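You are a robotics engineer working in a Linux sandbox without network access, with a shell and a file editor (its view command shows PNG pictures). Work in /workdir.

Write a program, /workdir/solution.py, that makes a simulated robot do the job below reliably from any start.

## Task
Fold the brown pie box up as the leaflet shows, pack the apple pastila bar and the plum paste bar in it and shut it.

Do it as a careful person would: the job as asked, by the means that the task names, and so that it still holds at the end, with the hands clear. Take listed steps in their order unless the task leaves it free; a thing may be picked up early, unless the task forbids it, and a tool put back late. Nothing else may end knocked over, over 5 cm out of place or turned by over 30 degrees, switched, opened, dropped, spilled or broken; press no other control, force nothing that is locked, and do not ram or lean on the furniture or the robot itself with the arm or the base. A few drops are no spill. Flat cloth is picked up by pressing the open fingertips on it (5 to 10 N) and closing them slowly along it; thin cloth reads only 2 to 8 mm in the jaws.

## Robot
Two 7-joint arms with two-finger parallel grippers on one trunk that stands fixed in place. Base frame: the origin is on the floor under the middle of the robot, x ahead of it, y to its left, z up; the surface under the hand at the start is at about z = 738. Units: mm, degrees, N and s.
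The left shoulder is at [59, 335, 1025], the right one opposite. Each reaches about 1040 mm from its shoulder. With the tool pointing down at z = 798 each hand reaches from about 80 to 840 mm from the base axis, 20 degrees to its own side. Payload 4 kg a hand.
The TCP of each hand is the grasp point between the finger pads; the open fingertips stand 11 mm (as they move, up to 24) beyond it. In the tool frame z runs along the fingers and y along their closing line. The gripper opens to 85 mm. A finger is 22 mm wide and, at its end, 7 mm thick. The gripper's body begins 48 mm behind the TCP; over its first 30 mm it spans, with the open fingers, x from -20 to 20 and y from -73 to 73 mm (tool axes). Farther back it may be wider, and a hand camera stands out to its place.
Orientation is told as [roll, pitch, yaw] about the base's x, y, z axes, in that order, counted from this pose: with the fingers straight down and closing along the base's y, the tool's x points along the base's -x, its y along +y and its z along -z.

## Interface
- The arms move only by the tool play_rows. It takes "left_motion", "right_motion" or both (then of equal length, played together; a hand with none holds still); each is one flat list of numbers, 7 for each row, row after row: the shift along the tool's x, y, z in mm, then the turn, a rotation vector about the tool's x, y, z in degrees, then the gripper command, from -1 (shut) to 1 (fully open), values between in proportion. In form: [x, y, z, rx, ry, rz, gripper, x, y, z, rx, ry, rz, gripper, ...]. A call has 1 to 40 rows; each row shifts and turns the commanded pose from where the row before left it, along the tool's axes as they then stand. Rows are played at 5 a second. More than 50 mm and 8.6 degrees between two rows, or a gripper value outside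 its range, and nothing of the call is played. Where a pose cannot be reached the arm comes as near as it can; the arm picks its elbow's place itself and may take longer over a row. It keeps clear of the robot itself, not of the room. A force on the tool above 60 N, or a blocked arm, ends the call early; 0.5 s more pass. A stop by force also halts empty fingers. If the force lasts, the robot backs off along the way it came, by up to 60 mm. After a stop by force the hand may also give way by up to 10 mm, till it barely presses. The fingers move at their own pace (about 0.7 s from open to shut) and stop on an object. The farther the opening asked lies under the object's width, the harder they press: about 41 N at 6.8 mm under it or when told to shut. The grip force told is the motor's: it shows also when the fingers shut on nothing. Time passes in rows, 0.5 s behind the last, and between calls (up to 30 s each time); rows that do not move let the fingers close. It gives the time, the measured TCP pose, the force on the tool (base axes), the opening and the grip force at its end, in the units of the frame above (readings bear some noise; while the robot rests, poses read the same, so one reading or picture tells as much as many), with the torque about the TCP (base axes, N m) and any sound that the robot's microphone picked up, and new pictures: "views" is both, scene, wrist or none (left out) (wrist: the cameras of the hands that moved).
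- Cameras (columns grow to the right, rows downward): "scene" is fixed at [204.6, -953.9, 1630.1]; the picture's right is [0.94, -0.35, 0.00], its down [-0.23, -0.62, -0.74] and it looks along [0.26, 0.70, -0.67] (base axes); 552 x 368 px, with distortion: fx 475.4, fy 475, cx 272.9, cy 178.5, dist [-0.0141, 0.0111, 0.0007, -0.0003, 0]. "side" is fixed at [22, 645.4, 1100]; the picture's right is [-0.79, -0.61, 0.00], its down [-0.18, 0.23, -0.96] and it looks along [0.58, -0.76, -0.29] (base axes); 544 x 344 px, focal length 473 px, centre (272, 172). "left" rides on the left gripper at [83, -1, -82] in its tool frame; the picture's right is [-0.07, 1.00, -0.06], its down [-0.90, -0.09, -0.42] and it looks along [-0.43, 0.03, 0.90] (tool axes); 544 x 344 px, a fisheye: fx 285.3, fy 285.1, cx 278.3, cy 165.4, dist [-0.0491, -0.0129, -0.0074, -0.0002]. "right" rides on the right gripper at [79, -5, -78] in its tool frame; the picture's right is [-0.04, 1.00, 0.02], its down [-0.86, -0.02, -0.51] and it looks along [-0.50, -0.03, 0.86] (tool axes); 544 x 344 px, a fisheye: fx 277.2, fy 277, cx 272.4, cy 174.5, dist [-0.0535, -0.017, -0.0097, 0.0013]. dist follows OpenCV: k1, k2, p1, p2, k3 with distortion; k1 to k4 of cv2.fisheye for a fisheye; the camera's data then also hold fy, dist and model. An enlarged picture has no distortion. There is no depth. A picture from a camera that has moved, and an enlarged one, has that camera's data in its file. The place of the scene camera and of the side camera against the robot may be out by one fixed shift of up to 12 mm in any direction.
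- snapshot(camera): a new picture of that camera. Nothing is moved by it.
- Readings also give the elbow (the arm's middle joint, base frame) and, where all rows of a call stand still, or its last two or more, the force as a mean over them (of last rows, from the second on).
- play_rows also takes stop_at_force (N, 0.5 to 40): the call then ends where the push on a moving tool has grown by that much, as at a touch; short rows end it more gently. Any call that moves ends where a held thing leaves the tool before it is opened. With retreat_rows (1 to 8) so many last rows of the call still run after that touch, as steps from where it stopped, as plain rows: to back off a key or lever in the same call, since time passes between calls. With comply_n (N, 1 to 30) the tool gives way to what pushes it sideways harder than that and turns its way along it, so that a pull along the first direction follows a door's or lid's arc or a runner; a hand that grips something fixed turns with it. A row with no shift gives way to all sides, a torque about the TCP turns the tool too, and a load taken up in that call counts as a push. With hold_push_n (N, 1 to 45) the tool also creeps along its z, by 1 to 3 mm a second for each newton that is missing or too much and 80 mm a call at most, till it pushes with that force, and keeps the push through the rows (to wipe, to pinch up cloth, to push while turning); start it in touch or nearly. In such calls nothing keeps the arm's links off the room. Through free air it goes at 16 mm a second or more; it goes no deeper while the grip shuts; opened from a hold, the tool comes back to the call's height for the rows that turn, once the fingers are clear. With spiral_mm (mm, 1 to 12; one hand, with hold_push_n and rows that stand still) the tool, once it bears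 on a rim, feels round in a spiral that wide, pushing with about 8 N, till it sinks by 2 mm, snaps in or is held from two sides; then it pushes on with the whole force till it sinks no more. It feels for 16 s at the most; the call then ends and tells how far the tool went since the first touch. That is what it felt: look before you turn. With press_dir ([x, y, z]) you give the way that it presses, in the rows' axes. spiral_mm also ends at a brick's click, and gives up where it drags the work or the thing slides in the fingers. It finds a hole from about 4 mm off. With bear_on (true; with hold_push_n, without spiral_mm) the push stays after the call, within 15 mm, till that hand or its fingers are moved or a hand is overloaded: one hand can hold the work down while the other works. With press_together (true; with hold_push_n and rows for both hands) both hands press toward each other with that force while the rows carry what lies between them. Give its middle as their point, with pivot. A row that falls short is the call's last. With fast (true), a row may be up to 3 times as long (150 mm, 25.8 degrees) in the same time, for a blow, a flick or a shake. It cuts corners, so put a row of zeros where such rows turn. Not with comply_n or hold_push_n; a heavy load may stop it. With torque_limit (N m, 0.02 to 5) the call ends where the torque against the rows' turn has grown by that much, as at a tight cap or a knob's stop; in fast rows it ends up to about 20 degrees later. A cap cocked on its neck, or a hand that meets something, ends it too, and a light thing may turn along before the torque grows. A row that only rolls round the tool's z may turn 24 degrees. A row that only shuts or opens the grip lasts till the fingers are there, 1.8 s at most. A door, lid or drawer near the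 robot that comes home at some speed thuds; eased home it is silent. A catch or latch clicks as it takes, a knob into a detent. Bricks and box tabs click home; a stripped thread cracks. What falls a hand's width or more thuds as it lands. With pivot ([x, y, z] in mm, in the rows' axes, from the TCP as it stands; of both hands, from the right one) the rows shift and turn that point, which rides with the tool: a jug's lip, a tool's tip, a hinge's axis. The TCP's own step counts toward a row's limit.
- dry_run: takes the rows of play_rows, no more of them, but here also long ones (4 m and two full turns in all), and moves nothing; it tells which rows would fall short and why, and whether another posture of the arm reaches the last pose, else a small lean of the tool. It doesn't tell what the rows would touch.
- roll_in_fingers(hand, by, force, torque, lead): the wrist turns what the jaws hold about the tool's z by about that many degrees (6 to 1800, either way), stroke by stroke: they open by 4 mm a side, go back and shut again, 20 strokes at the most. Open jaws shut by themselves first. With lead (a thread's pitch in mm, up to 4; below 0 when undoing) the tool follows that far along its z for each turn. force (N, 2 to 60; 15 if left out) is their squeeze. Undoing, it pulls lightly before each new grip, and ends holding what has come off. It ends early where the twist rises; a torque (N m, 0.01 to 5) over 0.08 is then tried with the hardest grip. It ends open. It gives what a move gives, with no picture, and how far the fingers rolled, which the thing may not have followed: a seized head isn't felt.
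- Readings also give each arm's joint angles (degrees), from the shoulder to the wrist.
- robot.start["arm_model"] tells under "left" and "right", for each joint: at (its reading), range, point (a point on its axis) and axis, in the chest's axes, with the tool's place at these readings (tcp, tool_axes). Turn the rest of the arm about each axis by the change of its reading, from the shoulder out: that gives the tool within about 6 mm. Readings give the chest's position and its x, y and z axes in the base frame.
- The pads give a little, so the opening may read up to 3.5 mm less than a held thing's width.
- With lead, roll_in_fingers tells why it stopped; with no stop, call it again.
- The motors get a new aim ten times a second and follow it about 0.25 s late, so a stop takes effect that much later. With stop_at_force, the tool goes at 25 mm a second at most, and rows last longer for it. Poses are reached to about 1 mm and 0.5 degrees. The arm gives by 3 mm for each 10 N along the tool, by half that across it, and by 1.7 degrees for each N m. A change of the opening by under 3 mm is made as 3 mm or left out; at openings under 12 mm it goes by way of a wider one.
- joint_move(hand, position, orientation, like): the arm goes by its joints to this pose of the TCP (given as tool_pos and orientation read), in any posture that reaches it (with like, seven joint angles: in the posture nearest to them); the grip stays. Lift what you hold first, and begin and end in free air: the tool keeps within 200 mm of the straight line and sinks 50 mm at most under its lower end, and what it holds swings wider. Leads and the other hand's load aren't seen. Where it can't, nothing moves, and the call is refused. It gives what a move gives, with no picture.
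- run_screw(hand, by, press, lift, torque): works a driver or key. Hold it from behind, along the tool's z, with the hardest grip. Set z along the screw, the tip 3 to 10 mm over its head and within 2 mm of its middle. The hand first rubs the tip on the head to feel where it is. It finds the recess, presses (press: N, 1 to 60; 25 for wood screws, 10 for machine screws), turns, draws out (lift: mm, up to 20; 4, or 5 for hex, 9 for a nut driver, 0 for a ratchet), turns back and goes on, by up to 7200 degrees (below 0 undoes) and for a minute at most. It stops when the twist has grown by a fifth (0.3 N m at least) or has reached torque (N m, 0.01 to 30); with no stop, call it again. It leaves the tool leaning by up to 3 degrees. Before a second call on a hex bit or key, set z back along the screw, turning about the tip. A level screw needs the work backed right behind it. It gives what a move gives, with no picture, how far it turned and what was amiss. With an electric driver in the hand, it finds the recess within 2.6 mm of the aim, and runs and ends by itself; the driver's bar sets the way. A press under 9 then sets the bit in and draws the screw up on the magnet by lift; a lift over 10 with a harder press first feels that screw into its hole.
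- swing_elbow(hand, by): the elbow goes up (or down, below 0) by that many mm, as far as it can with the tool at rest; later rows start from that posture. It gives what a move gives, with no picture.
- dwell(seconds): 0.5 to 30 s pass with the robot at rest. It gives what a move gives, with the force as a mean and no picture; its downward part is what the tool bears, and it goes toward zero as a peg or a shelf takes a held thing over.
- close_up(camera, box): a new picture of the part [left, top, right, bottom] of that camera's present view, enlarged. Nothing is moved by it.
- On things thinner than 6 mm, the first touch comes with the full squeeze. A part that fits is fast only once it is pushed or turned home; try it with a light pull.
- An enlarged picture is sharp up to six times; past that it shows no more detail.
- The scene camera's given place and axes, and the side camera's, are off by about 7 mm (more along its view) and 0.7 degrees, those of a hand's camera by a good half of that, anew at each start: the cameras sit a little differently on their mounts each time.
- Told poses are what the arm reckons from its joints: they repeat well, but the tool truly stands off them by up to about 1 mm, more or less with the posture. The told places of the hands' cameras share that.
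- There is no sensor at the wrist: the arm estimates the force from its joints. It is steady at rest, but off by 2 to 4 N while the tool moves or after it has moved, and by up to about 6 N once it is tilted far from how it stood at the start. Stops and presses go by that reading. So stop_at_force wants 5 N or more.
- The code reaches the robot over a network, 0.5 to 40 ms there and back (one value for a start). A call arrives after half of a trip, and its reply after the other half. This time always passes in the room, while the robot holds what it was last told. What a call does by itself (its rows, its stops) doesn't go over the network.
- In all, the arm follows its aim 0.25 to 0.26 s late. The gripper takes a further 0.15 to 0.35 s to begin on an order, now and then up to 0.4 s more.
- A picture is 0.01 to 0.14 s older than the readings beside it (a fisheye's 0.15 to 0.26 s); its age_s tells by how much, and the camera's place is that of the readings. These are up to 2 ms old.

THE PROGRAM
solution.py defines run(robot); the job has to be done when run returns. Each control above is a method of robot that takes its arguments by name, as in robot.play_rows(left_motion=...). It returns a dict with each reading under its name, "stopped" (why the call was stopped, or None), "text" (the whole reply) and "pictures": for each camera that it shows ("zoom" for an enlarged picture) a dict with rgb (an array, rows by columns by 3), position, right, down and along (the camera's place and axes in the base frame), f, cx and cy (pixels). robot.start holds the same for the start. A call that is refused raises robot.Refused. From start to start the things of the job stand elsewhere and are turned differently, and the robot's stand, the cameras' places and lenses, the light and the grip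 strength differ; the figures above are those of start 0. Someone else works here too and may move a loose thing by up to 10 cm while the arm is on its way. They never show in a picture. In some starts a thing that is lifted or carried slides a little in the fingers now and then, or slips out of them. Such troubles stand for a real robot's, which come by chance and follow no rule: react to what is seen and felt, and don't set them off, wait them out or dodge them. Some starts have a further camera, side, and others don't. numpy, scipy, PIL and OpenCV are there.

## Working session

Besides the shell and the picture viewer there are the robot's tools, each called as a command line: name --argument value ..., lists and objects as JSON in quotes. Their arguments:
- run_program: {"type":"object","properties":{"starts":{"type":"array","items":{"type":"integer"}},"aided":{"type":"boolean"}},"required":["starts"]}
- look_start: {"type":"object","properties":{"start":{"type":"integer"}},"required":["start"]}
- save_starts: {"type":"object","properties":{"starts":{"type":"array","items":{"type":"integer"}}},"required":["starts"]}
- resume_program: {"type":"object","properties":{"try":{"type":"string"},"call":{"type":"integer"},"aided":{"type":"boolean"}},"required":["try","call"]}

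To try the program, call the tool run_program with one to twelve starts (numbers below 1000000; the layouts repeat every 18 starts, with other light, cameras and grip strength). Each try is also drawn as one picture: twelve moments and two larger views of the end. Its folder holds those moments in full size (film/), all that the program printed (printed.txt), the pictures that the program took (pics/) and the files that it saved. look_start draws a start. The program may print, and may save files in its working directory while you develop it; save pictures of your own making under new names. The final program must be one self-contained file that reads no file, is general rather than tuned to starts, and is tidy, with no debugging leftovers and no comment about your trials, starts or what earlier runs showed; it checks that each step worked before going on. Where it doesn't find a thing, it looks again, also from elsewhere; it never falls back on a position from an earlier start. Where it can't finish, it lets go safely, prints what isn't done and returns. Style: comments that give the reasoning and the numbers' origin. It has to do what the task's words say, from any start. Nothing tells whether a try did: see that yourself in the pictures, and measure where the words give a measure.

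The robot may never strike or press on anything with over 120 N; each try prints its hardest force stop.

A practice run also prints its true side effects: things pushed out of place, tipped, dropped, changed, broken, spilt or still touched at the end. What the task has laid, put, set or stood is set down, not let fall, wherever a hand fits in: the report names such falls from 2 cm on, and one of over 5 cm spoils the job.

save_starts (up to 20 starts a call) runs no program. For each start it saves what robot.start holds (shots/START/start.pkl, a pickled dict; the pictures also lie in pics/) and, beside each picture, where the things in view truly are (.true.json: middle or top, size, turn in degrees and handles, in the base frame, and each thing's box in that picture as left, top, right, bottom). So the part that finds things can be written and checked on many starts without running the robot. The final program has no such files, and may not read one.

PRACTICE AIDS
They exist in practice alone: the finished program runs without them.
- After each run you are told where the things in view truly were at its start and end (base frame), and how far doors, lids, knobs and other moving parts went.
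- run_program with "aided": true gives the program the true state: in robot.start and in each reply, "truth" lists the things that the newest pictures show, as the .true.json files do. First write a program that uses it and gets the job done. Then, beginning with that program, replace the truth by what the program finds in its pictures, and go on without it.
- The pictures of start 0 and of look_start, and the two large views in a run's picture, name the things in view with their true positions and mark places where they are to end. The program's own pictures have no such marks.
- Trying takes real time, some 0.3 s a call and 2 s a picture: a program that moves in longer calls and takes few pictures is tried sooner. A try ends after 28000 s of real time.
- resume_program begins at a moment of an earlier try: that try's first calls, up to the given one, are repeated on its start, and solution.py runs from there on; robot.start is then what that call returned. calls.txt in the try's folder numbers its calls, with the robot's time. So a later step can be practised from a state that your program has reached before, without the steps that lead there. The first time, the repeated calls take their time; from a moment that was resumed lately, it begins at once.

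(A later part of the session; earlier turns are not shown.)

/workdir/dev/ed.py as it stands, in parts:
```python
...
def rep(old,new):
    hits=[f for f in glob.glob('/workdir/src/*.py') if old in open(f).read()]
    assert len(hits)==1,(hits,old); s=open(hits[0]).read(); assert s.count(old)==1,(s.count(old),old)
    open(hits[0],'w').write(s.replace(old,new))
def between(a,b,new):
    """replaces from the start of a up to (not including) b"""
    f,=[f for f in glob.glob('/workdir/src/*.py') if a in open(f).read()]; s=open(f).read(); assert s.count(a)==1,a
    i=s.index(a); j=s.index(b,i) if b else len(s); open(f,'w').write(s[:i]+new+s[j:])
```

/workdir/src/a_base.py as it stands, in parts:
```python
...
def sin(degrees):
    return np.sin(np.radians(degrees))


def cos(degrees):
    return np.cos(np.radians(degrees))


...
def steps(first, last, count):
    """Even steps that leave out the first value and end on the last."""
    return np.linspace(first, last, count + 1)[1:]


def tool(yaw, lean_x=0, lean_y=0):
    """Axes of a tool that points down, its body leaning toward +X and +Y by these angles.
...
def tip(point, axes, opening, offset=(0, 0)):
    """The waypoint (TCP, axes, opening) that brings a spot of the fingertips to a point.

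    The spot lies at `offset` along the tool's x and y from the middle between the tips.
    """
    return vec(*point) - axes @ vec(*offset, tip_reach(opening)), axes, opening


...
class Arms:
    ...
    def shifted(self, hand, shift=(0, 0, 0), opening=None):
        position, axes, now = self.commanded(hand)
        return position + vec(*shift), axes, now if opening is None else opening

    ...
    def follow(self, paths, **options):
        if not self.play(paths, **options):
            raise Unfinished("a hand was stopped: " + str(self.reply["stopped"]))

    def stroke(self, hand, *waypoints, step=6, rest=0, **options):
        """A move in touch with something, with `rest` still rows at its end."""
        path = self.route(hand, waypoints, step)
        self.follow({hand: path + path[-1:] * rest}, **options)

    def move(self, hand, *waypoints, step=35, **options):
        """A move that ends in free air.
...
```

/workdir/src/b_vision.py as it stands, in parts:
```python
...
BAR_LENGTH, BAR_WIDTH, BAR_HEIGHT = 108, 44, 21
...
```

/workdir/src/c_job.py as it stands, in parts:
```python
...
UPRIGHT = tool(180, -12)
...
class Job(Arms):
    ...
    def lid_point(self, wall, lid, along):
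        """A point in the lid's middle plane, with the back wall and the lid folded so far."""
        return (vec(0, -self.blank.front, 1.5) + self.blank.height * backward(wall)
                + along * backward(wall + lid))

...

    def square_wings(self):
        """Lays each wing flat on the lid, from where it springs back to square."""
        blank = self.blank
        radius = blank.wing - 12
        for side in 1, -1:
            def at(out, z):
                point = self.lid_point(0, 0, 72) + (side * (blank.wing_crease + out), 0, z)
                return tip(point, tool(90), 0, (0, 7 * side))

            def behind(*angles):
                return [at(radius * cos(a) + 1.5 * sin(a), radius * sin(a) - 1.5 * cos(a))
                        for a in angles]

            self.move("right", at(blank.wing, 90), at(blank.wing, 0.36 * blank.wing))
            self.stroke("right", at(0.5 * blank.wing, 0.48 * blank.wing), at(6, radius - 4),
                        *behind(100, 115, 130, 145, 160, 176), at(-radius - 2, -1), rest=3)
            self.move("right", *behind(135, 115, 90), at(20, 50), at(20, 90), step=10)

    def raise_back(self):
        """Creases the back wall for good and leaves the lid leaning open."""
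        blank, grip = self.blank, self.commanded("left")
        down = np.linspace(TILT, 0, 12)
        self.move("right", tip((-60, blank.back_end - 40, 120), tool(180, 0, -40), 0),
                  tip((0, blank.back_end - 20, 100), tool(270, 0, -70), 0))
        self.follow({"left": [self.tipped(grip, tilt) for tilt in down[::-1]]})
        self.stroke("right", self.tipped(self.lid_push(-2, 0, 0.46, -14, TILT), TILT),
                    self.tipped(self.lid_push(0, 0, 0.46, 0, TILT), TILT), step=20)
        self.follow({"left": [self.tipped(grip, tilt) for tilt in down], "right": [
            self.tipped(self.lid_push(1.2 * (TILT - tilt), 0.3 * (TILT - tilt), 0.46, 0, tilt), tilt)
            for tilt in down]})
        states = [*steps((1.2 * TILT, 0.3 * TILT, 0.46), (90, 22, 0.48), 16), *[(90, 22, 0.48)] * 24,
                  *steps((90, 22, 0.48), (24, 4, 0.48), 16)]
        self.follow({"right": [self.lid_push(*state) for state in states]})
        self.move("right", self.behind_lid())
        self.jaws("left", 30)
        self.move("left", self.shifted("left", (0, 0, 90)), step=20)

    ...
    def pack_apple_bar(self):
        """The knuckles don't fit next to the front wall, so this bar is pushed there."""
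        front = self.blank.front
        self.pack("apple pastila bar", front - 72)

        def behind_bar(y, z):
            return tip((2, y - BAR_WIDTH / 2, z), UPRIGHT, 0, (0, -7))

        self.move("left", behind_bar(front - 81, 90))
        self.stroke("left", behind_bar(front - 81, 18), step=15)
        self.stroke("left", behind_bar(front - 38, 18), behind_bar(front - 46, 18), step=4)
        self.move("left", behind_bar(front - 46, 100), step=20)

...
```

```bash
cd /workdir && cat dev/t_log.py; cat dev/resume.py; cat dev/build.py; cat dev/ed.py; ls runs | tail -8
```

```text
# ---- development wrapper: logs the truth, hides it from the job
import pickle,sys,zlib,base64,time,traceback
FROM=None; UNTIL=None; STATE=None
_SH={'right side':'ns','left side':'fs','right front ear':'nfe','left front ear':'ffe','right back ear':'nbe','left back ear':'fbe','front wall':'fw','wall top':'wt','inner wall':'iw','back wall':'bw','lid':'lid','right lid wing':'nw','left lid wing':'fwg','lid flap':'flap'}
_f=lambda v:'['+' '.join(f'{x:.0f}' for x in v)+']'
def LOG(*a):
    with open('log.txt','a') as f: print(*a,file=f)
class Spy:
    def __init__(s,r):
        s.r=r; s.Refused=r.Refused; s.T={}; s.n=0; s.shown={}; s.pos={}; s.job=None; s.start=s.note(r.start); s.peak=0
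    def note(s,r):
        r=dict(r)
        for t in r.pop('truth',None) or []: s.T[t['name']]=t
        return r
    def angles(s): return {v:s.T['brown pie box '+k]['now'] for k,v in _SH.items() if 'brown pie box '+k in s.T}
    def __getattr__(s,name):
        def call(**kw):
            r=s.note(getattr(s.r,name)(**kw)); s.n+=1; j=s.job; fr=sys._getframe(1)
            while fr.f_code.co_name in('play','follow','stroke','move','jaws','look','both'): fr=fr.f_back
            o=f"{s.n} {fr.f_code.co_name}+{fr.f_lineno-fr.f_code.co_firstlineno}"; old=j.reply; j.reply=r
            for h in HANDS:
                if h+'_motion' in kw: o+=f" | {h[0]} p{_f(j.tip_at(h))} e{_f(j.measured(h)[0]-j.commanded(h)[0])} F{_f(j.force(h))} g{j.width(h):.1f}/{j.grip(h):.0f}"
            j.reply=old; o+=' |'
            for k,a in s.angles().items():
                if abs(a-s.shown.get(k,0))>1.5: o+=f' {k}={a:.0f}'; s.shown[k]=a
            for k,t in s.T.items():
                if k.startswith('brown pie box '): continue
                p=np.r_[j.frame.from_base(t['centre']),(t.get('yaw',0)-j.frame.yaw+90)%180-90,t.get('tilt',0)]; key=p if k[0]=='b' else np.r_[t['centre'],t.get('yaw',0)]
                if k in s.pos and abs(key-s.pos[k]).max()>1.6: o+=f' {k[:5]}{_f(p)}'; s.pos[k]=key
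                s.pos.setdefault(k,key)
            extra=[l[:110] for l in r['text'].split('\n') if l and not l.startswith(('clock','left_','right_','chest','right joints','left joints','stops so far')) and 'as much as was asked' not in l]
            LOG(o,*extra); return r
        return call
_fit=fit
def fit(*a,**k):
    r=_fit(*a,**k); LOG('   fit',np.round(r[0].origin,1),round(r[0].yaw,1),np.round(r[1],1),round(r[2],2)); return r
_look=Job.look; VIEWS=[]
def look(self,*a):
    v=_look(self,*a); p=dict(self.reply['pictures'][v.hand]); p['rgb']=cv2.imencode('.png',p['rgb'])[1]
    VIEWS.append(dict(p=p,hand=v.hand,n=self.robot.n,step=self.robot.step,mount=v.mount,frame=(*self.frame.origin,self.frame.yaw),T=dict(self.robot.T),blank=self.blank and (2*self.blank.side,2*self.blank.front,self.blank.height))); return v
Job.look=look
def _pack(x):
    if isinstance(x,(Frame,Blank,Table,Plan)): return ('@',type(x).__name__,{k:_pack(v.astype(np.int16) if k=='distance' else v) for k,v in vars(x).items() if k!='points'})
    return x
def _unpack(x):
    if isinstance(x,tuple) and len(x)==3 and isinstance(x[0],str) and x[0]=='@':
        o=object.__new__(globals()[x[1]]); vars(o).update({k:_unpack(v.astype(float) if k=='distance' else v) for k,v in x[2].items()}); return o
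    return x
def run(robot):
    spy=Spy(robot); job=spy.job=Job(spy); states={}; names=[s.__name__ for s,_ in STEPS]; shown={}; out=[]
    if STATE:
        spy.n,st=pickle.loads(zlib.decompress(base64.b64decode(STATE))); vars(job).update({k:_unpack(v) for k,v in st.items()})
    try:
        for name in names[names.index(FROM or names[0]):names.index(UNTIL or names[-1])+1]:
            states[name]=(spy.n,pickle.loads(pickle.dumps({k:_pack(v) for k,v in vars(job).items() if k not in('robot','reply')}))); spy.step=name
            LOG('==',name); getattr(job,name)()
            if name=='survey': out.append(f'WLH{_f([2*job.blank.side,2*job.blank.front,job.blank.height])}')
            if name in('place_blank','place_tray'): out.append('@'+_f([*job.frame.origin[:2],job.frame.yaw]))
            ch={k:a for k,a in spy.angles().items() if abs(a-shown.get(k,0))>3}; shown.update(ch)
            if ch: out.append(' '.join(f'{k}{a:.0f}' for k,a in ch.items()))
        out.append('DONE')
    except (Unfinished,robot.Refused) as e: out.append(f'FAILED {name} call {spy.n}: {e}')
    except Exception: out.append(traceback.format_exc()[-700:])
    print('; '.join(out)); pickle.dump(states,open('states.pkl','wb')); pickle.dump(VIEWS,open('views.pkl','wb'))
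"""python3 dev/resume.py RUNDIR STEP [UNTIL]: builds a solution that goes on from that step"""
import sys,pickle,zlib,base64,subprocess,glob
d=glob.glob('/workdir/runs/'+sys.argv[1]+'*')[0]; st=pickle.load(open(d+'/states.pkl','rb'))[sys.argv[2]]
open('/workdir/tmp/state.py','w').write(f"FROM={sys.argv[2]!r}; UNTIL={(sys.argv[3:] or [None])[0]!r}; STATE={base64.b64encode(zlib.compress(pickle.dumps(st)))!r}\n")
subprocess.run(['python3','/workdir/dev/build.py','/workdir/dev/t_log.py','/workdir/tmp/state.py']); print(d,'call',st[0])
import sys,glob
s=''.join(open(f).read() for f in sorted(glob.glob('/workdir/src/*.py')))
for t in sys.argv[1:]: s+='\n'+(open(t).read() if t.endswith('.py') else t+'\n')
open('/workdir/solution.py','w').write(s)
import glob
def rep(old,new):
    hits=[f for f in glob.glob('/workdir/src/*.py') if old in open(f).read()]
    assert len(hits)==1,(hits,old); s=open(hits[0]).read(); assert s.count(old)==1,(s.count(old),old)
    open(hits[0],'w').write(s.replace(old,new))
def between(a,b,new):
    """replaces from the start of a up to (not including) b"""
    f,=[f for f in glob.glob('/workdir/src/*.py') if a in open(f).read()]; s=open(f).read(); assert s.count(a)==1,a
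    i=s.index(a); j=s.index(b,i) if b else len(s); open(f,'w').write(s[:i]+new+s[j:])
048_start16
049_start16
050_start0
050_start5
050_start9
051_start0
051_start5
051_start9
```

```bash
cd /workdir && sed -n '/== lock_tabs/,$p' runs/051_start9/log.txt | cut -c1-230
```

```text
== lock_tabs
117 lock_tabs+3 | l p[-39 69 28] e[-0 -0 0] F[1 -0 -1] g9.2/28 |
118 press+3 | r p[-5 -20 8] e[-4 -1 -1] F[-0 -2 2] g0.0/22 |
119 release+4 | r p[-5 -20 97] e[-4 -0 -2] F[-1 -2 -2] g0.0/26 |
120 lock_tabs+6 | r p[60 72 64] e[0 -1 1] F[0 -2 -2] g0.0/26 |
121 lock_tabs+9 | l p[-40 69 28] e[-0 0 0] F[1 -0 0] g9.5/4 |
122 press+3 | r p[59 72 53] e[-0 0 -12] F[-1 -2 31] g0.0/22 | wt=95 iw=86 heard: click, click
123 lock_tabs+15 | l p[-39 69 28] e[-0 0 -0] F[3 -1 1] g9.5/31 |
124 press+3 | r p[55 70 52] e[-4 -2 -12] F[0 -2 1] g0.0/26 |
125 release+4 | r p[55 70 78] e[-4 -2 -12] F[-1 -2 -2] g0.0/26 |
126 lock_tabs+17 | r p[55 -50 108] e[-0 -0 -0] F[-0 -0 -2] g0.0/26 |
== place_tray
127 place_tray+8 | l p[-35 115 29] e[0 -0 1] F[1 -1 -1] g9.5/32 | brown[0 45 2 -1 0]
128 locate+6 | r p[-38 -142 189] e[0 -0 0] F[-1 -1 -2] g84.8/0 | brown[-2 -1 2 0 0]
   fit [ 553.7 -168.6  744.9] -11.6 [] 1.0
== crease_lid
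129 crease_lid+20 | r p[-111 -327 261] e[-1 0 1] F[1 -1 -3] g84.8/0 | brown[0 -0 2 -0 0]
130 crease_lid+21 | l p[-37 83 27] e[0 -0 -0] F[2 -1 1] g9.5/31 | brown[0 10 35 -0 28]
131 pinch+1 | r p[-104 -279 174] e[-0 1 -1] F[1 -3 -2] g84.8/0 |
132 pinch+2 | r p[-103 -180 128] e[0 -1 -0] F[1 -3 -2] g84.8/0 |
133 pinch+3 | r p[-103 -180 128] e[1 -0 0] F[1 -1 -5] g2.9/26 |
134 crease_lid+23 | l p[-37 70 28] e[-0 1 -0] F[1 1 2] g9.5/32 | r p[-104 -196 66] e[0 -2 -0] F[1 -5 -3] g2.9/27 | fw=90 lid=8 brown[0 1 4 -0 2]
135 crease_lid+24 | r p[-103 -78 142] e[1 -2 2] F[-3 -6 4] g2.9/27 | nbe=89 bw=83 lid=6 brown[-1 -0 2 -0 0]
136 crease_lid+25 | l p[-37 82 27] e[-1 -1 0] F[-0 -0 1] g9.5/32 | r p[-103 -120 192] e[1 -1 -0] F[-1 0 -1] g2.9/27 | nbe=87 bw=35 lid=-0 brown[-0 9 34 -0 27]
137 crease_lid+29 | r p[-92 -100 202] e[0 -1 0] F[1 -1 -1] g2.9/27 | nw=56
138 crease_lid+31 | r p[-92 -101 204] e[0 -1 0] F[1 -1 -1] g40.0/0 |
139 crease_lid+32 | r p[-92 -152 300] e[-0 -1 1] F[-1 -0 -2] g40.0/0 |
140 pinch+1 | r p[104 -170 288] e[0 1 -1] F[1 -1 -2] g85.1/0 |
141 pinch+2 | r p[104 -119 193] e[0 0 1] F[-0 -2 -1] g85.1/0 |
142 pinch+3 | r p[105 -119 192] e[1 -0 1] F[-0 0 -1] g2.9/27 |
143 crease_lid+29 | r p[92 -100 203] e[0 -1 0] F[-2 0 -0] g2.9/27 | lid=1 fwg=56
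144 crease_lid+31 | r p[93 -101 205] e[1 -1 1] F[-2 -1 -1] g40.0/0 |
145 crease_lid+32 | r p[93 -152 300] e[1 -1 1] F[-1 -1 -2] g40.0/0 | bw=33
146 pinch+1 | r p[-1 -168 284] e[-1 -0 1] F[1 -1 -0] g85.1/0 |
147 pinch+2 | r p[-0 -146 242] e[-0 0 -1] F[0 -2 -1] g85.1/0 |
148 pinch+3 | r p[0 -146 242] e[0 0 -1] F[0 0 -2] g2.9/27 |
149 crease_lid+36 | l p[-37 68 29] e[0 -1 1] F[0 2 0] g9.5/32 | r p[0 -250 20] e[0 -1 -1] F[-1 -2 2] g2.9/26 | lid=-0 flap=100 brown[0 -0 2 -0 0]
150 crease_lid+37 | r p[1 -262 18] e[1 -1 -0] F[1 -4 -2] g2.9/27 | lid=-2 flap=56
151 crease_lid+39 | r p[0 -262 17] e[0 -0 -1] F[-1 -2 -3] g23.9/0 | flap=54
152 crease_lid+40 | r p[-0 -300 75] e[0 0 -1] F[-0 -0 -2] g23.9/0 |
== square_wings
153 square_wings+13 | r p[123 -193 17] e[-0 -1 1] F[-2 -0 0] g0.0/26 |
154 square_wings+14 | r p[58 -192 7] e[3 0 6] F[1 -3 11] g0.0/26 | bw=-0 lid=0 fwg=142 brown[-6 -2 2 -3 0]
155 square_wings+16 | r p[104 -191 91] e[0 1 -0] F[-1 -1 -1] g0.0/26 | fwg=74 brown[-0 -1 2 -0 0]
156 square_wings+13 | r p[-123 -192 17] e[0 -0 1] F[-2 -0 1] g0.0/26 | bw=7
157 square_wings+14 | r p[-54 -192 5] e[-0 0 4] F[-7 -1 12] g0.0/25 | bw=-0 nw=138 brown[8 5 2 5 0]
158 square_wings+16 | r p[-104 -193 92] e[-0 -1 0] F[0 -1 -0] g0.0/26 | nw=70 brown[1 -1 2 1 0]
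== raise_back
159 raise_back+4 | r p[-1 -313 99] e[-1 -0 -1] F[2 -2 -3] g0.0/26 | bw=11
160 raise_back+6 | l p[-37 82 27] e[-0 -1 0] F[1 -0 1] g9.5/32 | brown[-0 8 35 -0 28]
161 raise_back+7 | r p[1 -153 109] e[1 1 0] F[1 -1 -5] g0.0/26 |
162 raise_back+9 | l p[-38 68 29] e[-1 -2 1] F[1 2 3] g9.5/32 | r p[1 -163 59] e[1 0 1] F[1 -3 -2] g0.0/23 | bw=38 lid=2 brown[-0 -1 2 -0 0]
163 raise_back+14 | r p[0 -58 104] e[0 -0 1] F[-0 -5 -2] g0.0/22 | fbe=90 bw=90 lid=20
164 raise_back+14 | r p[1 -175 40] e[1 0 1] F[0 -2 -2] g0.0/26 | fbe=87 bw=43 lid=7
165 raise_back+15 | r p[0 -305 115] e[0 -0 1] F[3 -1 -4] g0.0/26 |
166 raise_back+16 | l p[-38 68 29] e[-1 -2 0] F[1 -0 -0] g30.4/0 | wt=92
167 raise_back+17 | l p[-37 68 119] e[-0 -2 -0] F[-0 1 0] g30.4/0 |
== pack_apple_bar
168 locate_tray+1 | l p[-18 20 149] e[-0 0 -0] F[0 -0 -0] g85.1/0 |
169 seek+6 | l p[3 310 263] e[0 0 -1] F[2 -1 -1] g85.1/0 |
   fit [591.5 150.2 744.9] 125.0 [28.8] 1.0
170 seek+10 | l p[-26 319 128] e[-0 0 0] F[2 0 -0] g85.1/0 |
   fit [591.5 150.7 744.9] 125.1 [28.9] 1.0
171 carry_bar+9 | l p[-27 321 39] e[0 0 0] F[0 0 1] g56.3/0 |
172 carry_bar+10 | l p[-27 321 26] e[0 -0 -0] F[1 1 0] g56.3/0 |
173 carry_bar+11 | l p[-27 321 25] e[0 0 0] F[1 1 0] g47.2/0 |
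174 carry_bar+12 | l p[-27 320 15] e[0 -0 -0] F[1 0 0] g47.2/0 |
175 grip_gently+7 | l p[-27 320 15] e[0 -0 0] F[1 0 0] g44.5/0 |
176 grip_gently+7 | l p[-27 320 15] e[0 -0 0] F[1 0 0] g44.5/0 |
177 grip_gently+7 | l p[-27 320 15] e[0 -0 0] F[1 0 0] g44.5/0 |
178 grip_gently+7 | l p[-27 320 15] e[0 -0 0] F[1 0 0] g44.5/0 |
179 grip_gently+7 | l p[-27 320 15] e[0 -0 0] F[1 0 -0] g43.9/2 |
180 grip_gently+7 | l p[-27 320 15] e[0 -0 0] F[0 0 0] g43.9/3 |
181 carry_bar+16 | l p[1 -0 68] e[-1 -0 0] F[0 0 -3] g43.9/3 | apple[1 -0 72 -0 0]
182 carry_bar+20 | l p[3 -0 20] e[1 0 0] F[1 -0 -2] g43.9/3 | apple[3 0 24 -0 0]
183 carry_bar+21 | l p[3 -0 11] e[1 -0 0] F[1 0 -2] g43.9/3 | apple[2 0 15 -0 0]
184 carry_bar+22 | l p[3 -1 12] e[1 -0 0] F[1 1 -1] g48.1/0 |
185 carry_bar+23 | l p[3 -0 92] e[1 -0 -0] F[1 -1 0] g48.1/0 |
186 pack_apple_bar+8 | l p[2 -38 90] e[-0 0 0] F[0 -0 -1] g0.0/25 |
187 pack_apple_bar+9 | l p[2 -38 17] e[0 0 -1] F[0 0 0] g0.0/26 |
188 pack_apple_bar+10 | l p[3 -4 18] e[1 -0 0] F[-1 0 1] g0.0/26 | brown[-2 4 2 -1 0] apple[7 36 14 -13 0]
189 pack_apple_bar+11 | l p[2 -3 100] e[0 -0 -0] F[1 0 0] g0.0/26 |
== pack_plum_bar
190 locate_tray+1 | l p[-18 20 148] e[-0 -0 -1] F[2 -1 -1] g85.1/0 |
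191 seek+6 | l p[1 310 266] e[-1 -1 2] F[2 -0 -1] g85.1/0 |
   fit [559.7  79.9 744.9] 123.8 [33.9] 1.0
192 seek+10 | l p[-42 242 134] e[1 -1 0] F[0 1 0] g85.1/0 |
   fit [558.2  79.2 744.9] 123.9 [30.6] 1.0
193 carry_bar+9 | l p[-46 244 41] e[-0 0 -0] F[0 -1 -1] g56.3/0 |
194 carry_bar+10 | l p[-45 244 28] e[1 0 -0] F[0 -1 -0] g56.3/0 |
195 carry_bar+11 | l p[-44 244 26] e[1 0 -0] F[0 -1 -0] g47.2/0 |
196 carry_bar+12 | l p[-45 244 17] e[0 0 -0] F[2 -1 -0] g47.2/0 |
197 grip_gently+7 | l p[-45 244 17] e[0 0 0] F[2 -1 -0] g44.5/0 |
198 grip_gently+7 | l p[-45 244 17] e[0 0 0] F[2 -1 -0] g44.5/0 |
199 grip_gently+7 | l p[-45 244 17] e[0 0 0] F[2 -0 -0] g44.5/0 |
200 grip_gently+7 | l p[-45 244 17] e[0 0 0] F[2 -1 -0] g44.5/0 |
201 grip_gently+7 | l p[-45 244 17] e[0 0 0] F[2 -1 0] g43.9/1 |
202 grip_gently+7 | l p[-45 244 17] e[0 0 0] F[2 -0 0] g43.6/3 |
203 carry_bar+16 | l p[3 -29 67] e[1 -0 -1] F[2 -1 -2] g43.6/3 | plum [3 -28 69 -0 0]
204 carry_bar+20 | l p[2 -28 20] e[0 0 0] F[1 1 -2] g43.6/2 | plum [2 -28 23 -0 0]
205 carry_bar+21 | l p[3 -28 11] e[1 0 0] F[-0 1 -1] g43.6/2 | plum [2 -29 13 -0 0]
206 carry_bar+22 | l p[3 -28 12] e[1 0 0] F[-0 1 -0] g48.4/0 |
207 carry_bar+23 | l p[3 -28 92] e[1 0 0] F[0 1 1] g48.4/0 |
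== shut
208 locate_tray+1 | l p[-19 21 148] e[-1 1 -0] F[2 -1 1] g85.1/0 |
209 shut+6 | l p[0 91 19] e[0 -1 -1] F[1 -1 -2] g60.5/0 |
210 shut+8 | l p[0 81 21] e[0 0 1] F[1 0 -1] g60.5/0 | brown[-1 0 2 -1 0] apple[7 32 14 -12 0] plum [3 -31 14 1 0]
211 shut+22 | r p[0 -175 39] e[0 0 -0] F[1 -2 -3] g0.0/26 |
212 shut+24 | r p[1 -32 93] e[1 -4 2] F[-1 -11 2] g0.0/22 | nbe=91 fbe=91 bw=91 lid=41 brown[1 5 2 -0 0] apple[8 36 14 -11 0] plum [6 -27 14 2 0]
213 shut+24 | r p[6 -14 99] e[5 -14 10] F[-2 -30 21] g0.0/22 | nfe=91 nbe=106 fbe=106 nw=68 fwg=70 brown[5 15 7 1 4] apple[12 47 17 -9 4] plum [10 -14 21 2 4]
214 shut+26 | l p[-0 126 47] e[5 23 -46] F[1 -1 -1] g23.6/0 | nbe=99 fbe=99 iw=88 fwg=68 brown[-1 40 2 1 0] apple[6 70 14 -9 0] plum [4 12 14 1 0] stopped in row 4 (left hand): the held thing left the tool; the commanded pose is n
215 shut+26 | l p[1 119 83] e[1 0 0] F[0 1 0] g23.6/0 | nbe=92 fbe=92
216 shut+28 | l p[-0 70 50] e[-0 2 -2] F[1 3 -2] g23.6/0 | lid=39 flap=129
217 shut+31 | l p[0 74 51] e[-0 2 -1] F[1 3 -3] g23.6/0 | r p[3 8 89] e[3 -6 18] F[-8 -18 33] g0.0/22 | nbe=100 lid=42 nw=63 fwg=64 flap=139 brown[1 45 2 2 0] apple[8 75 14 -9 0] plum [7 16 14 2 0]
218 shut+33 | l p[-1 143 82] e[-2 0 0] F[0 1 -1] g23.6/0 | nbe=108 fbe=108 wt=89 iw=90 lid=45 nw=54 fwg=54 flap=74
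219 shut+34 | r p[4 18 61] e[4 -1 7] F[0 -3 13] g0.0/22 | nbe=99 fbe=99 wt=79 iw=100 lid=84 nw=-7 fwg=-7 flap=48 apple[9 78 14 -6 0] plum [9 28 14 1 0]
220 shut+35 | r p[1 19 207] e[0 -0 -1] F[0 -2 -3] g0.0/26 | lid=48 nw=16 fwg=16 flap=59
221 park+1 | r p[-58 -331 274] e[1 -1 -0] F[-2 0 -0] g85.1/0 | nbe=87 fbe=87
222 shut+37 | l p[-17 20 149] e[1 0 0] F[-0 1 -1] g85.1/0 | bw=41 lid=40
223 shut+38 | l p[-0 81 163] e[-0 0 0] F[1 -1 -1] g85.1/0 |
224 park+1 | l p[-232 512 276] e[-1 -0 2] F[1 -0 -1] g85.1/0 |
```

```bash
cd /workdir
PYTHONPATH=dev python3 - <<'E'
from ed import *
between('    def square_wings(self):','    def raise_back(self):','''    def square_wing(self, side):
        """Lays a wing flat on the lid, from where it springs back to square.

        A push from the side would swing the lid away. So the inner finger stands on the lid
        while the jaws close, and the outer finger draws the wing over.
        """
        crease = self.lid_point(0, 0, 85) + (side * self.blank.wing_crease, 0, -1.5)

        def outer_finger(out, z, lean, opening):
            return tip(crease + (side * out, 0, z), tool(90, -side * lean), opening,
                       (0, -side * opening / 2))

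        def astride(opening, rise):
            """At these leans the outer finger keeps about 25 mm from the crease."""
            lean = np.interp(opening, (32, 38, 47, 58, 70, 85), (26, 28, 27, 22, 14, 6))
            return outer_finger(opening * cos(lean) - 46, 3 + (opening + 7) * sin(lean) + rise,
                                lean, opening)

        self.move("right", astride(85, 80))
        self.stroke("right", astride(85, 10), step=15)
        self.stroke("right", astride(85, -7), step=5, rest=1)
        self.follow({"right": [astride(opening, -7) for opening in steps(85, 32, 16)]})
        # From 135 degrees on, a push from above is enough.
        self.stroke("right", outer_finger(-19, 16, 4, 32), outer_finger(-24, 6, 4, 32),
                    *[outer_finger(-25, 0, 4, 32)] * 3, outer_finger(-19, 20, 4, 32),
                    outer_finger(0, 28, 0, 32), outer_finger(14, 30, 0, 32))
        self.move("right", outer_finger(14, 85, 0, 32))

    def square_wings(self):
        for side in 1, -1:
            self.square_wing(side)

''')
rep('''            return tip((2, y - BAR_WIDTH / 2, z), UPRIGHT, 0, (0, -7))
''','''            return tip((2, y - BAR_WIDTH / 2, z), tool(270, -8), 40, (11, 0))
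''')
rep('''        self.stroke("left", behind_bar(front - 81, 18), step=15)
        self.stroke("left", behind_bar(front - 38, 18), behind_bar(front - 46, 18), step=4)
''','''        self.stroke("left", behind_bar(front - 81, 12), step=15)
        self.stroke("left", behind_bar(front - 38, 12), behind_bar(front - 46, 12), step=4)
''')
E
python3 dev/resume.py 051_start9 square_wings; cat tmp/t2.py | head -60; cat tmp/core.py | head -40; cat tmp/sv.py
```

```text
/workdir/runs/051_start9 call 152
from core import *
fits=pickle.load(open('fits.pkl','rb')); ims=[]
for k,D in S.items():
    o,y,s,M=fits[k]; f=Frame(*o,y); Vs=[View(p,p['hand'],M[p['hand']]) for p in D['views']]; B=Blank(*s); t=time.time()
    T=Table(Vs[:6],f,B); im=(cv2.cvtColor(np.nan_to_num(np.nanmedian([v.colours(T.plan.points) for v in Vs[:6]],0)),cv2.COLOR_Lab2RGB)*255).astype(np.uint8)
    im[abs(T.distance)<3]=(255,0,0); im[abs(T.margin(T.plan.points))<2]=(255,0,255)
    e=B.side+B.height
    spots=rim_spots(B.footprint(0),12,-25)+[(e+15,-22,28,0),(-e-15,-22,28,8),(0,B.front_end+15,28,8)]
    wr=[('right',e,B.front+40,400),('right',-e-15,-22,333),('left',-110,B.front,400),('left',-90,170,300)]
    g=T.best_place(f,spots,wr,(540,-210,-12))
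    box=[(B.side+3,B.back_end,B.front+3),B.footprint(0)[2]]
    g2=T.best_place(g,rim_spots(box,30,0)+[(0,B.front+50,45,0)],[('right',0,-B.front-B.height-B.lid-280,400),('left',-110,-30,400)],(540,-130,-14))
    for fr,c,bx in((g,(0,0,255),B.footprint(0)),(g2,(0,160,0),box)):
        for h,lo,hi in bx: cv2.polylines(im,[T.plan.cells(fr.to_base([(h,lo,0),(h,hi,0),(-h,hi,0),(-h,lo,0)]))[:,::-1].astype(np.int32)],True,c,2)
    print(k,f.origin,round(f.yaw),g.origin,g.yaw,g2.origin,g2.yaw,round(time.time()-t))
    ims.append(cv2.resize(im[::-1,::-1],None,fx=.7,fy=.7,interpolation=cv2.INTER_AREA)[40:-40])
sheet(ims,3)
import glob,sys,time
for f in sorted(glob.glob('/workdir/src/*.py')): exec(compile(open(f).read(),f,'exec'))
from sv import *
np.set_printoptions(precision=1,suppress=True,linewidth=170)
def true_frame(T,z):
    b=T['brown pie box']; g=lambda n,f='centre':np.array(T['brown pie box '+n][f])
    d=g('inner wall')-g('lid flap'); yaw=np.degrees(np.arctan2(d[1],d[0]))-90
    c=np.mean([g(n) for n in('left side','right side','left back ear','right back ear','left front ear','right front ear')]+[b['centre']],0)
    F=Frame(*c[:2],z,yaw); W,L=b['size'][:2]; c=lambda n,f='centre':F.from_base(g(n,f))
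    return F,vec(W,L,(c('wall top','pivot')[1]-c('lid','pivot')[1]-L)/2)
import pickle,glob,numpy as np,cv2
S={int(f.split('start')[1].split('/')[0]):pickle.load(open(f,'rb')) for f in sorted(glob.glob('/workdir/runs/04[56]*/survey.pkl'))}
def sheet(ims,cols,name='m'):
    ims=list(ims)
    while len(ims)%cols: ims.append(ims[0]*0)
    cv2.imwrite(f'/workdir/tmp/{name}.png',np.vstack([np.hstack(ims[i:i+cols]) for i in range(0,len(ims),cols)])[...,::-1])
```

resume_program --try "051_start9" --call 152 --aided true

```text
start 9: the program ran to its end; ended at 677 s after 80 calls; force stops 0; side effects: none; picture: runs/052_start9/film.png
truly, at the start (base frame, mm): brown pie box middle [623.0, -236.0, 747.0], turned 172.0 degrees; apple pastila bar middle [591.0, 150.0, 764.0], turned 125.0 degrees; brown pie box inside top [623.0, -237.0, 748.0], turned 172.0 degrees; plum paste bar middle [558.0, 79.0, 764.0], turned -57.0 degrees; brown pie box right back ear middle [505.0, -315.0, 747.0], turned to 0.0 degrees (shut 90.0, open 0.0); brown pie box right lid wing middle [502.0, -410.0, 747.0], turned to 0.0 degrees (shut 90.0, open 0.0); brown pie box back wall middle [610.0, -331.0, 747.0], turned to -0.0 degrees (shut 90.0, open 0.0); brown pie box lid middle [597.0, -421.0, 747.0], turned to 0.0 degrees (shut 90.0, open 0.0); brown pie box right side middle [519.0, -221.0, 747.0], turned to -0.0 degrees (shut 90.0, open 0.0); brown pie box lid flap middle [585.0, -506.0, 747.0], turned to 0.0 degrees (shut 90.0, open 0.0); brown pie box left back ear middle [714.0, -345.0, 747.0], turned to 0.0 degrees (shut 90.0, open 0.0); brown pie box left lid wing middle [691.0, -437.0, 747.0], turned to 0.0 degrees (shut 90.0, open 0.0); brown pie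 box right front ear middle [533.0, -122.0, 747.0], turned to -0.0 degrees (shut 90.0, open 0.0); brown pie box left side middle [728.0, -251.0, 747.0], turned to -0.0 degrees (shut 90.0, open 0.0); brown pie box front wall middle [637.0, -141.0, 747.0], turned to -0.0 degrees (shut 90.0, open 0.0); brown pie box wall top middle [641.0, -113.0, 747.0], turned to -0.0 degrees (shut 90.0, open 0.0)
truly, at the end (base frame, mm): brown pie box middle [573.0, -76.0, 747.0], turned 169.0 degrees; apple pastila bar middle [581.0, -52.0, 759.0], turned 171.0 degrees; brown pie box inside top [573.0, -77.0, 748.0], turned 169.0 degrees; plum paste bar middle [568.0, -110.0, 759.0], turned -10.0 degrees; brown pie box lid flap middle [544.0, -223.0, 914.0], turned to 73.9 degrees (shut 90.0, open 0.0); brown pie box lid middle [547.0, -209.0, 840.0], turned to 19.8 degrees (shut 90.0, open 0.0); brown pie box right lid wing middle [474.0, -179.0, 851.0], turned to 88.5 degrees (shut 90.0, open 0.0); brown pie box left lid wing middle [629.0, -210.0, 851.0], turned to 77.2 degrees (shut 90.0, open 0.0); orange t-shirt middle [645.0, -697.0, 777.0], its own corners (two of the hem, then the upper outer ends) [[652.0, -776.0, 747.0], [641.0, -704.0, 746.0], [742.0, -645.0, 746.0], [570.0, -754.0, 746.0]], the middle of its top edge [665.0, -613.0, 750.0], 21% lying open; sweets board middle [577.0, 118.0, 751.0], turned 48.0 degrees; brown pie box back wall middle [556.0, -163.0, 763.0], turned to 44.3 degrees (shut 90.0, open 0.0); brown pie box right back ear middle [506.0, -133.0, 771.0], turned to 87.1 degrees (shut 90.0, open 0.0)
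truly, parts that move: brown pie box right back ear turns from 90 (shut) to 0 (open) degrees: 0 at the start, -78.9 to 150 on the way, 87.1 at the end; brown pie box right lid wing turns from 90 (shut) to 0 (open) degrees: 0 at the start, -0.1 to 143.2 on the way, 88.5 at the end; brown pie box back wall turns from 90 (shut) to 0 (open) degrees: -0 at the start, -1.2 to 91.4 on the way, 44.3 at the end; brown pie box lid turns from 90 (shut) to 0 (open) degrees: 0 at the start, -2.4 to 41.4 on the way, 19.8 at the end; brown pie box right side turns from 90 (shut) to 0 (open) degrees: -0 at the start, -0 to 161.2 on the way, 89.8 at the end; brown pie box lid flap turns from 90 (shut) to 0 (open) degrees: 0 at the start, -1.4 to 139 on the way, 73.9 at the end; brown pie box left back ear turns from 90 (shut) to 0 (open) degrees: 0 at the start, -76.6 to 149.9 on the way, 87 at the end; brown pie box left lid wing turns from 90 (shut) to 0 (open) degrees: 0 at the start, 0 to 118.6 on the way, 77.2 at the end
ns90 fs90 nfe90 ffe90 nbe87 fbe87 fw90 wt94 iw87 bw4 nw89 fwg80 flap54; bw44 lid7; lid20 fwg77 flap74; DONE
```

View /workdir/shots/5/pics/000_scene.png

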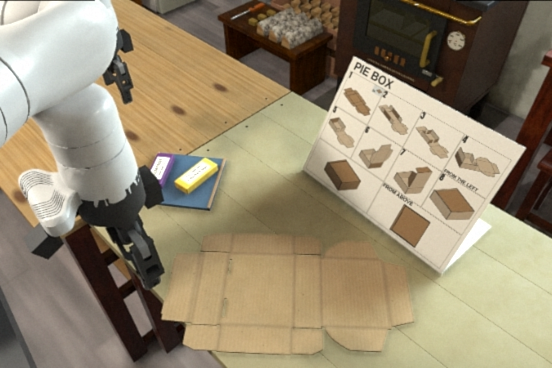

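```bash
cd /workdir && grep -v -e grip_gently -e carry_bar -e seek -e '   fit' runs/052_start9/log.txt | cut -c1-230
```

```text
== square_wings
153 square_wing+18 | r p[74 -205 89] e[1 -0 1] F[-0 -1 1] g85.1/0 | ns=90 fs=90 nfe=90 ffe=90 nbe=87 fbe=87 fw=90 wt=94 iw=87 lid=-2 nw=56 fwg=56 flap=54
154 square_wing+19 | r p[72 -206 17] e[-1 -1 -1] F[1 1 1] g85.1/0 | bw=5
155 square_wing+20 | r p[71 -206 6] e[-1 -1 5] F[-4 -2 10] g86.0/2 | bw=0 lid=0
156 square_wing+21 | r p[51 -207 12] e[5 -2 6] F[1 -2 -0] g32.0/0 | fwg=114 brown[-2 -2 2 -1 0] stopped in row 16 (right hand): the held thing left the tool; the commanded pose is now the measured one
157 square_wing+21 | r p[48 -207 11] e[3 -2 5] F[4 -3 7] g33.1/2 | fwg=119
158 square_wing+23 | r p[73 -205 29] e[-1 -0 -1] F[-2 -1 0] g31.7/0 | bw=5 fwg=80
159 square_wing+26 | r p[74 -204 84] e[-1 1 -1] F[-0 -1 0] g31.7/0 |
160 square_wing+18 | r p[-73 -206 89] e[-0 -1 1] F[0 -1 0] g84.8/0 |
161 square_wing+19 | r p[-74 -206 18] e[-0 -1 -0] F[-1 -2 2] g84.8/0 |
162 square_wing+20 | r p[-70 -205 5] e[3 -0 4] F[1 -2 10] g86.4/4 | bw=0
163 square_wing+21 | r p[-47 -205 9] e[-1 -0 2] F[-5 -0 8] g32.4/1 | nw=143 brown[-1 -0 2 -0 0]
164 square_wing+23 | r p[-44 -206 13] e[36 -1 -17] F[-2 -0 3] g31.1/0 | nw=141 stopped in row 3 (right hand): the held thing left the tool; the commanded pose is now the measured one
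165 square_wing+23 | r p[-75 -205 29] e[-0 0 -0] F[1 0 -0] g30.8/0 | bw=4 nw=89
166 square_wing+26 | r p[-75 -205 84] e[0 0 -1] F[-1 1 -1] g30.8/0 |
== raise_back
167 raise_back+4 | r p[0 -313 100] e[0 -1 -0] F[-1 -1 -4] g0.0/26 |
168 raise_back+6 | l p[-38 82 29] e[0 -0 1] F[1 -1 0] g9.5/32 | bw=6 brown[-0 9 37 -0 28]
169 raise_back+7 | r p[-1 -153 109] e[-1 1 0] F[3 -1 -5] g0.0/26 |
170 raise_back+9 | l p[-37 68 29] e[1 -0 -0] F[1 -0 -0] g9.5/31 | r p[-1 -162 58] e[-1 1 -1] F[1 -2 -3] g0.0/22 | bw=37 lid=2 brown[-0 -1 2 -0 0]
171 raise_back+14 | r p[-1 -57 104] e[-2 -0 1] F[-0 -5 -2] g0.0/22 | nbe=90 bw=90 lid=20 brown[-1 -0 4 1 2]
172 raise_back+14 | r p[-1 -175 39] e[-1 1 -1] F[3 -1 -3] g0.0/26 | nbe=87 bw=44 lid=8 brown[-0 -1 2 -0 0]
173 raise_back+15 | r p[-1 -304 114] e[-0 1 -0] F[2 -0 -4] g0.0/26 |
174 raise_back+16 | l p[-37 68 30] e[1 0 -0] F[1 0 -0] g30.4/0 | wt=92
175 raise_back+17 | l p[-38 68 121] e[0 -0 1] F[1 0 1] g30.4/0 |
== pack_apple_bar
176 locate_tray+1 | l p[-18 20 149] e[-1 -0 -0] F[2 -1 1] g85.1/0 |
194 pack_apple_bar+8 | l p[1 -42 90] e[-1 0 -0] F[1 -0 -0] g40.0/0 |
195 pack_apple_bar+9 | l p[2 -43 13] e[-0 -1 1] F[-0 -0 -0] g40.0/0 |
196 pack_apple_bar+10 | l p[2 -8 13] e[0 -0 1] F[-0 2 1] g40.0/0 | apple[4 33 14 1 0]
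197 pack_apple_bar+11 | l p[2 -8 100] e[0 -0 0] F[1 0 -0] g40.0/0 |
== pack_plum_bar
198 locate_tray+1 | l p[-18 21 149] e[-0 1 0] F[0 -0 0] g85.1/0 |
== shut
216 locate_tray+1 | l p[-18 20 149] e[0 0 -0] F[2 1 0] g85.1/0 |
217 shut+6 | l p[-1 92 20] e[-1 0 0] F[1 -2 -1] g60.5/0 |
218 shut+8 | l p[1 81 20] e[1 -1 0] F[1 0 -0] g60.5/0 |
219 shut+22 | r p[1 -175 39] e[1 -0 0] F[1 -3 -3] g0.0/26 |
220 shut+24 | r p[1 -32 92] e[1 -3 1] F[-2 -13 4] g0.0/22 | nbe=92 fbe=93 bw=91 lid=41 brown[1 6 2 1 0] apple[5 39 14 1 0] plum [4 -22 14 1 0]
221 shut+24 | r p[6 -13 100] e[6 -14 11] F[-3 -29 21] g0.0/22 | nbe=108 fbe=109 fwg=78 brown[6 14 8 2 5] apple[9 49 17 2 5] plum [9 -12 22 2 5]
222 shut+26 | l p[1 130 50] e[5 28 -42] F[1 -1 -2] g24.5/0 | nbe=98 fbe=98 brown[1 42 2 1 0] apple[4 75 14 1 0] plum [4 14 14 1 0] stopped in row 5 (left hand): the held thing left the tool; the commanded pose is now the measured 
223 shut+26 | l p[-0 119 83] e[-0 0 0] F[0 -0 -1] g24.5/0 | nbe=91 fbe=91
224 shut+28 | l p[1 72 50] e[1 3 -2] F[-0 3 -1] g24.5/0 | lid=38 flap=128
225 shut+31 | l p[1 74 51] e[0 2 -1] F[2 4 -0] g24.5/0 | r p[4 7 88] e[4 -6 17] F[-6 -18 32] g0.0/22 | nbe=94 lid=41 flap=139 brown[3 47 2 2 0] apple[5 80 14 2 0] plum [6 18 14 2 0]
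226 shut+33 | l p[0 144 82] e[0 1 0] F[0 -0 -0] g24.5/0 | nbe=106 fbe=106 flap=74
227 shut+34 | r p[1 18 57] e[1 -1 4] F[-2 -5 10] g0.0/22 | nbe=90 fbe=90 lid=39 brown[1 87 2 1 0] apple[3 112 14 3 0] plum [3 52 14 2 0]
228 shut+35 | r p[0 18 207] e[0 -1 -1] F[0 -2 -4] g0.0/26 | nbe=87 lid=21 brown[0 95 2 1 0] apple[3 120 14 3 0] plum [2 60 14 2 0]
229 park+1 | r p[-58 -330 274] e[1 0 -0] F[-1 0 -0] g85.1/0 | fbe=87 bw=47
230 shut+37 | l p[-18 20 148] e[-0 -0 -1] F[2 1 0] g85.1/0 | bw=44
231 shut+38 | l p[-1 80 163] e[-1 -0 0] F[-1 -2 -2] g85.1/0 |
232 park+1 | l p[-232 512 274] e[-1 -0 0] F[0 -1 -1] g85.1/0 |
```

```bash
cd /workdir && PYTHONPATH=dev python3 - <<'E'
from ed import *
between('        crease = self.lid_point(0, 0, 85)','    def square_wings(self):','''        crease = self.lid_point(0, 0, 85) + (side * self.blank.wing_crease, 0, 1.5)
        stand = self.blank.wing + 5  # the inner finger stands just beyond the wing's sweep

        def astride(out, up, rise, aside=0):
            """The outer fingertip is `out` from the crease and `up` over the inner one."""
            opening = min(85, np.hypot(stand + out, up))
            lean = np.degrees(np.arctan2(up, stand + out))
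            return tip(crease + (side * (aside - stand), 0, rise + 4 * sin(lean)),
                       tool(90, -side * lean), opening, (0, side * opening / 2))

        widest = 84.5 - stand
        sweep = [(out, np.interp(out, (-25, -20, -13, -5, 8, 22, widest), (3, 12, 19, 22, 22, 17, 9)))
                 for out in steps(widest, -25, 16)]
        self.move("right", astride(widest, 9, 80, 9))
        # Aiming 12 mm too deep bends the arm as far as 20 N do.
        self.stroke("right", astride(widest, 9, 9, 9), step=15)
        self.stroke("right", astride(widest, 9, 7), astride(widest, 9, -12), rest=1)
        self.stroke("right", *[astride(*spot, -12) for spot in sweep], rest=4)
        self.stroke("right", *[astride(*spot, rise) for spot, rise in
                               zip(sweep[:2:-2], (-6, 0, 3, 3, 3, 3, 3))])
        self.move("right", self.shifted("right", (0, 0, 70)))

''')
E
python3 dev/resume.py 051_start9 square_wings square_wings
```

```text
/workdir/runs/051_start9 call 152
```

resume_program --try "051_start9" --call 152 --aided true

```text
start 9: the program ran to its end; ended at 500 s after 12 calls; force stops 0; side effects: pie box front is still touched; pie box inner is still touched; picture: runs/053_start9/film.png
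truly, at the start (base frame, mm): brown pie box middle [623.0, -236.0, 747.0], turned 172.0 degrees; apple pastila bar middle [591.0, 150.0, 764.0], turned 125.0 degrees; brown pie box inside top [623.0, -237.0, 748.0], turned 172.0 degrees; plum paste bar middle [558.0, 79.0, 764.0], turned -57.0 degrees; brown pie box right back ear middle [505.0, -315.0, 747.0], turned to 0.0 degrees (shut 90.0, open 0.0); brown pie box right lid wing middle [502.0, -410.0, 747.0], turned to 0.0 degrees (shut 90.0, open 0.0); brown pie box back wall middle [610.0, -331.0, 747.0], turned to -0.0 degrees (shut 90.0, open 0.0); brown pie box lid middle [597.0, -421.0, 747.0], turned to 0.0 degrees (shut 90.0, open 0.0); brown pie box right side middle [519.0, -221.0, 747.0], turned to -0.0 degrees (shut 90.0, open 0.0); brown pie box lid flap middle [585.0, -506.0, 747.0], turned to 0.0 degrees (shut 90.0, open 0.0); brown pie box left back ear middle [714.0, -345.0, 747.0], turned to 0.0 degrees (shut 90.0, open 0.0); brown pie box left lid wing middle [691.0, -437.0, 747.0], turned to 0.0 degrees (shut 90.0, open 0.0); brown pie box right front ear middle [533.0, -122.0, 747.0], turned to -0.0 degrees (shut 90.0, open 0.0); brown pie box left side middle [728.0, -251.0, 747.0], turned to -0.0 degrees (shut 90.0, open 0.0); brown pie box front wall middle [637.0, -141.0, 747.0], turned to -0.0 degrees (shut 90.0, open 0.0); brown pie box wall top middle [641.0, -113.0, 747.0], turned to -0.0 degrees (shut 90.0, open 0.0)
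truly, at the end (base frame, mm): brown pie box middle [553.0, -170.0, 747.0], turned 169.0 degrees; apple pastila bar middle [591.0, 150.0, 764.0], turned 125.0 degrees; brown pie box inside top [553.0, -171.0, 748.0], turned 169.0 degrees; plum paste bar middle [558.0, 79.0, 764.0], turned -57.0 degrees; brown pie box right front ear middle [517.0, -92.0, 771.0], turned to 89.6 degrees (shut 90.0, open 0.0); brown pie box wall top middle [567.0, -102.0, 794.0], turned to 93.7 degrees (shut 90.0, open 0.0); brown pie box front wall middle [568.0, -99.0, 771.0], turned to 89.5 degrees (shut 90.0, open 0.0); brown pie box inner wall middle [567.0, -106.0, 770.0], turned to 86.8 degrees (shut 90.0, open 0.0); brown pie box right lid wing middle [439.0, -340.0, 770.0], turned to 86.2 degrees (shut 90.0, open 0.0); brown pie box right side middle [473.0, -154.0, 771.0], turned to 89.8 degrees (shut 90.0, open 0.0); brown pie box lid middle [516.0, -353.0, 752.0], turned to -1.7 degrees (shut 90.0, open 0.0); brown pie box lid flap middle [501.0, -429.0, 770.0], turned to 54.0 degrees (shut 90.0, open 0.0); brown pie box right back ear middle [486.0, -227.0, 771.0], turned to 87.0 degrees (shut 90.0, open 0.0); brown pie box left side middle [634.0, -186.0, 771.0], turned to 89.8 degrees (shut 90.0, open 0.0); brown pie box back wall middle [534.0, -264.0, 748.0], turned to 3.5 degrees (shut 90.0, open 0.0); brown pie box left lid wing middle [594.0, -371.0, 769.0], turned to 80.7 degrees (shut 90.0, open 0.0)
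truly, parts that move: brown pie box right back ear turns from 90 (shut) to 0 (open) degrees: 0 at the start, 0 to 87 on the way, 87 at the end; brown pie box right lid wing turns from 90 (shut) to 0 (open) degrees: 0 at the start, 0 to 159.6 on the way, 86.2 at the end; brown pie box back wall turns from 90 (shut) to 0 (open) degrees: -0 at the start, -0 to 4.6 on the way, 3.5 at the end; brown pie box lid turns from 90 (shut) to 0 (open) degrees: 0 at the start, -2.2 to 0 on the way, -1.7 at the end; brown pie box right side turns from 90 (shut) to 0 (open) degrees: -0 at the start, -0 to 89.8 on the way, 89.8 at the end; brown pie box lid flap turns from 90 (shut) to 0 (open) degrees: 0 at the start, 0 to 54.2 on the way, 54 at the end; brown pie box left back ear turns from 90 (shut) to 0 (open) degrees: 0 at the start, 0 to 86.9 on the way, 86.9 at the end; brown pie box left lid wing turns from 90 (shut) to 0 (open) degrees: 0 at the start, 0 to 147.9 on the way, 80.7 at the end
ns90 fs90 nfe90 ffe90 nbe87 fbe87 fw90 wt94 iw87 bw4 nw86 fwg81 flap54; DONE
```

```bash
cd /workdir && cat runs/053_start9/log.txt | cut -c1-200
```

```text
== square_wings
153 square_wing+19 | r p[83 -206 89] e[-0 -1 1] F[-0 -1 1] g85.1/0 | ns=90 fs=90 nfe=90 ffe=90 nbe=87 fbe=87 fw=90 wt=94 iw=87 lid=-2 nw=56 fwg=56 flap=54
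154 square_wing+21 | r p[83 -205 16] e[-0 0 -1] F[1 0 0] g85.1/0 | bw=5
155 square_wing+22 | r p[71 -205 4] e[-3 0 8] F[-7 -1 19] g86.8/2 | bw=0 lid=0
156 square_wing+23 | r p[48 -206 6] e[5 -1 13] F[-2 -4 20] g22.0/6 | fwg=148 brown[-3 -2 2 -1 0]
157 square_wing+24 | r p[66 -205 14] e[0 0 -1] F[-2 -0 -0] g70.7/0 | bw=2 lid=-2 fwg=81 brown[-0 -1 2 -0 0]
158 square_wing+26 | r p[67 -205 85] e[1 -0 0] F[-1 -0 -2] g70.7/0 |
159 square_wing+19 | r p[-84 -205 88] e[-0 0 0] F[-1 -0 0] g85.1/0 | bw=4
160 square_wing+21 | r p[-83 -205 17] e[-0 0 -0] F[-1 -1 2] g85.1/0 |
161 square_wing+22 | r p[-69 -205 4] e[5 0 7] F[2 0 16] g86.4/1 | bw=0 lid=0
162 square_wing+23 | r p[-45 -204 5] e[-3 1 11] F[-11 -2 28] g23.2/12 | nw=160 brown[2 0 2 2 0]
163 square_wing+24 | r p[-66 -205 16] e[0 0 1] F[1 -0 1] g70.4/0 | bw=2 lid=-2 nw=86 brown[-0 -1 2 1 0]
164 square_wing+26 | r p[-66 -205 86] e[0 0 1] F[-1 0 -0] g70.4/0 |
```

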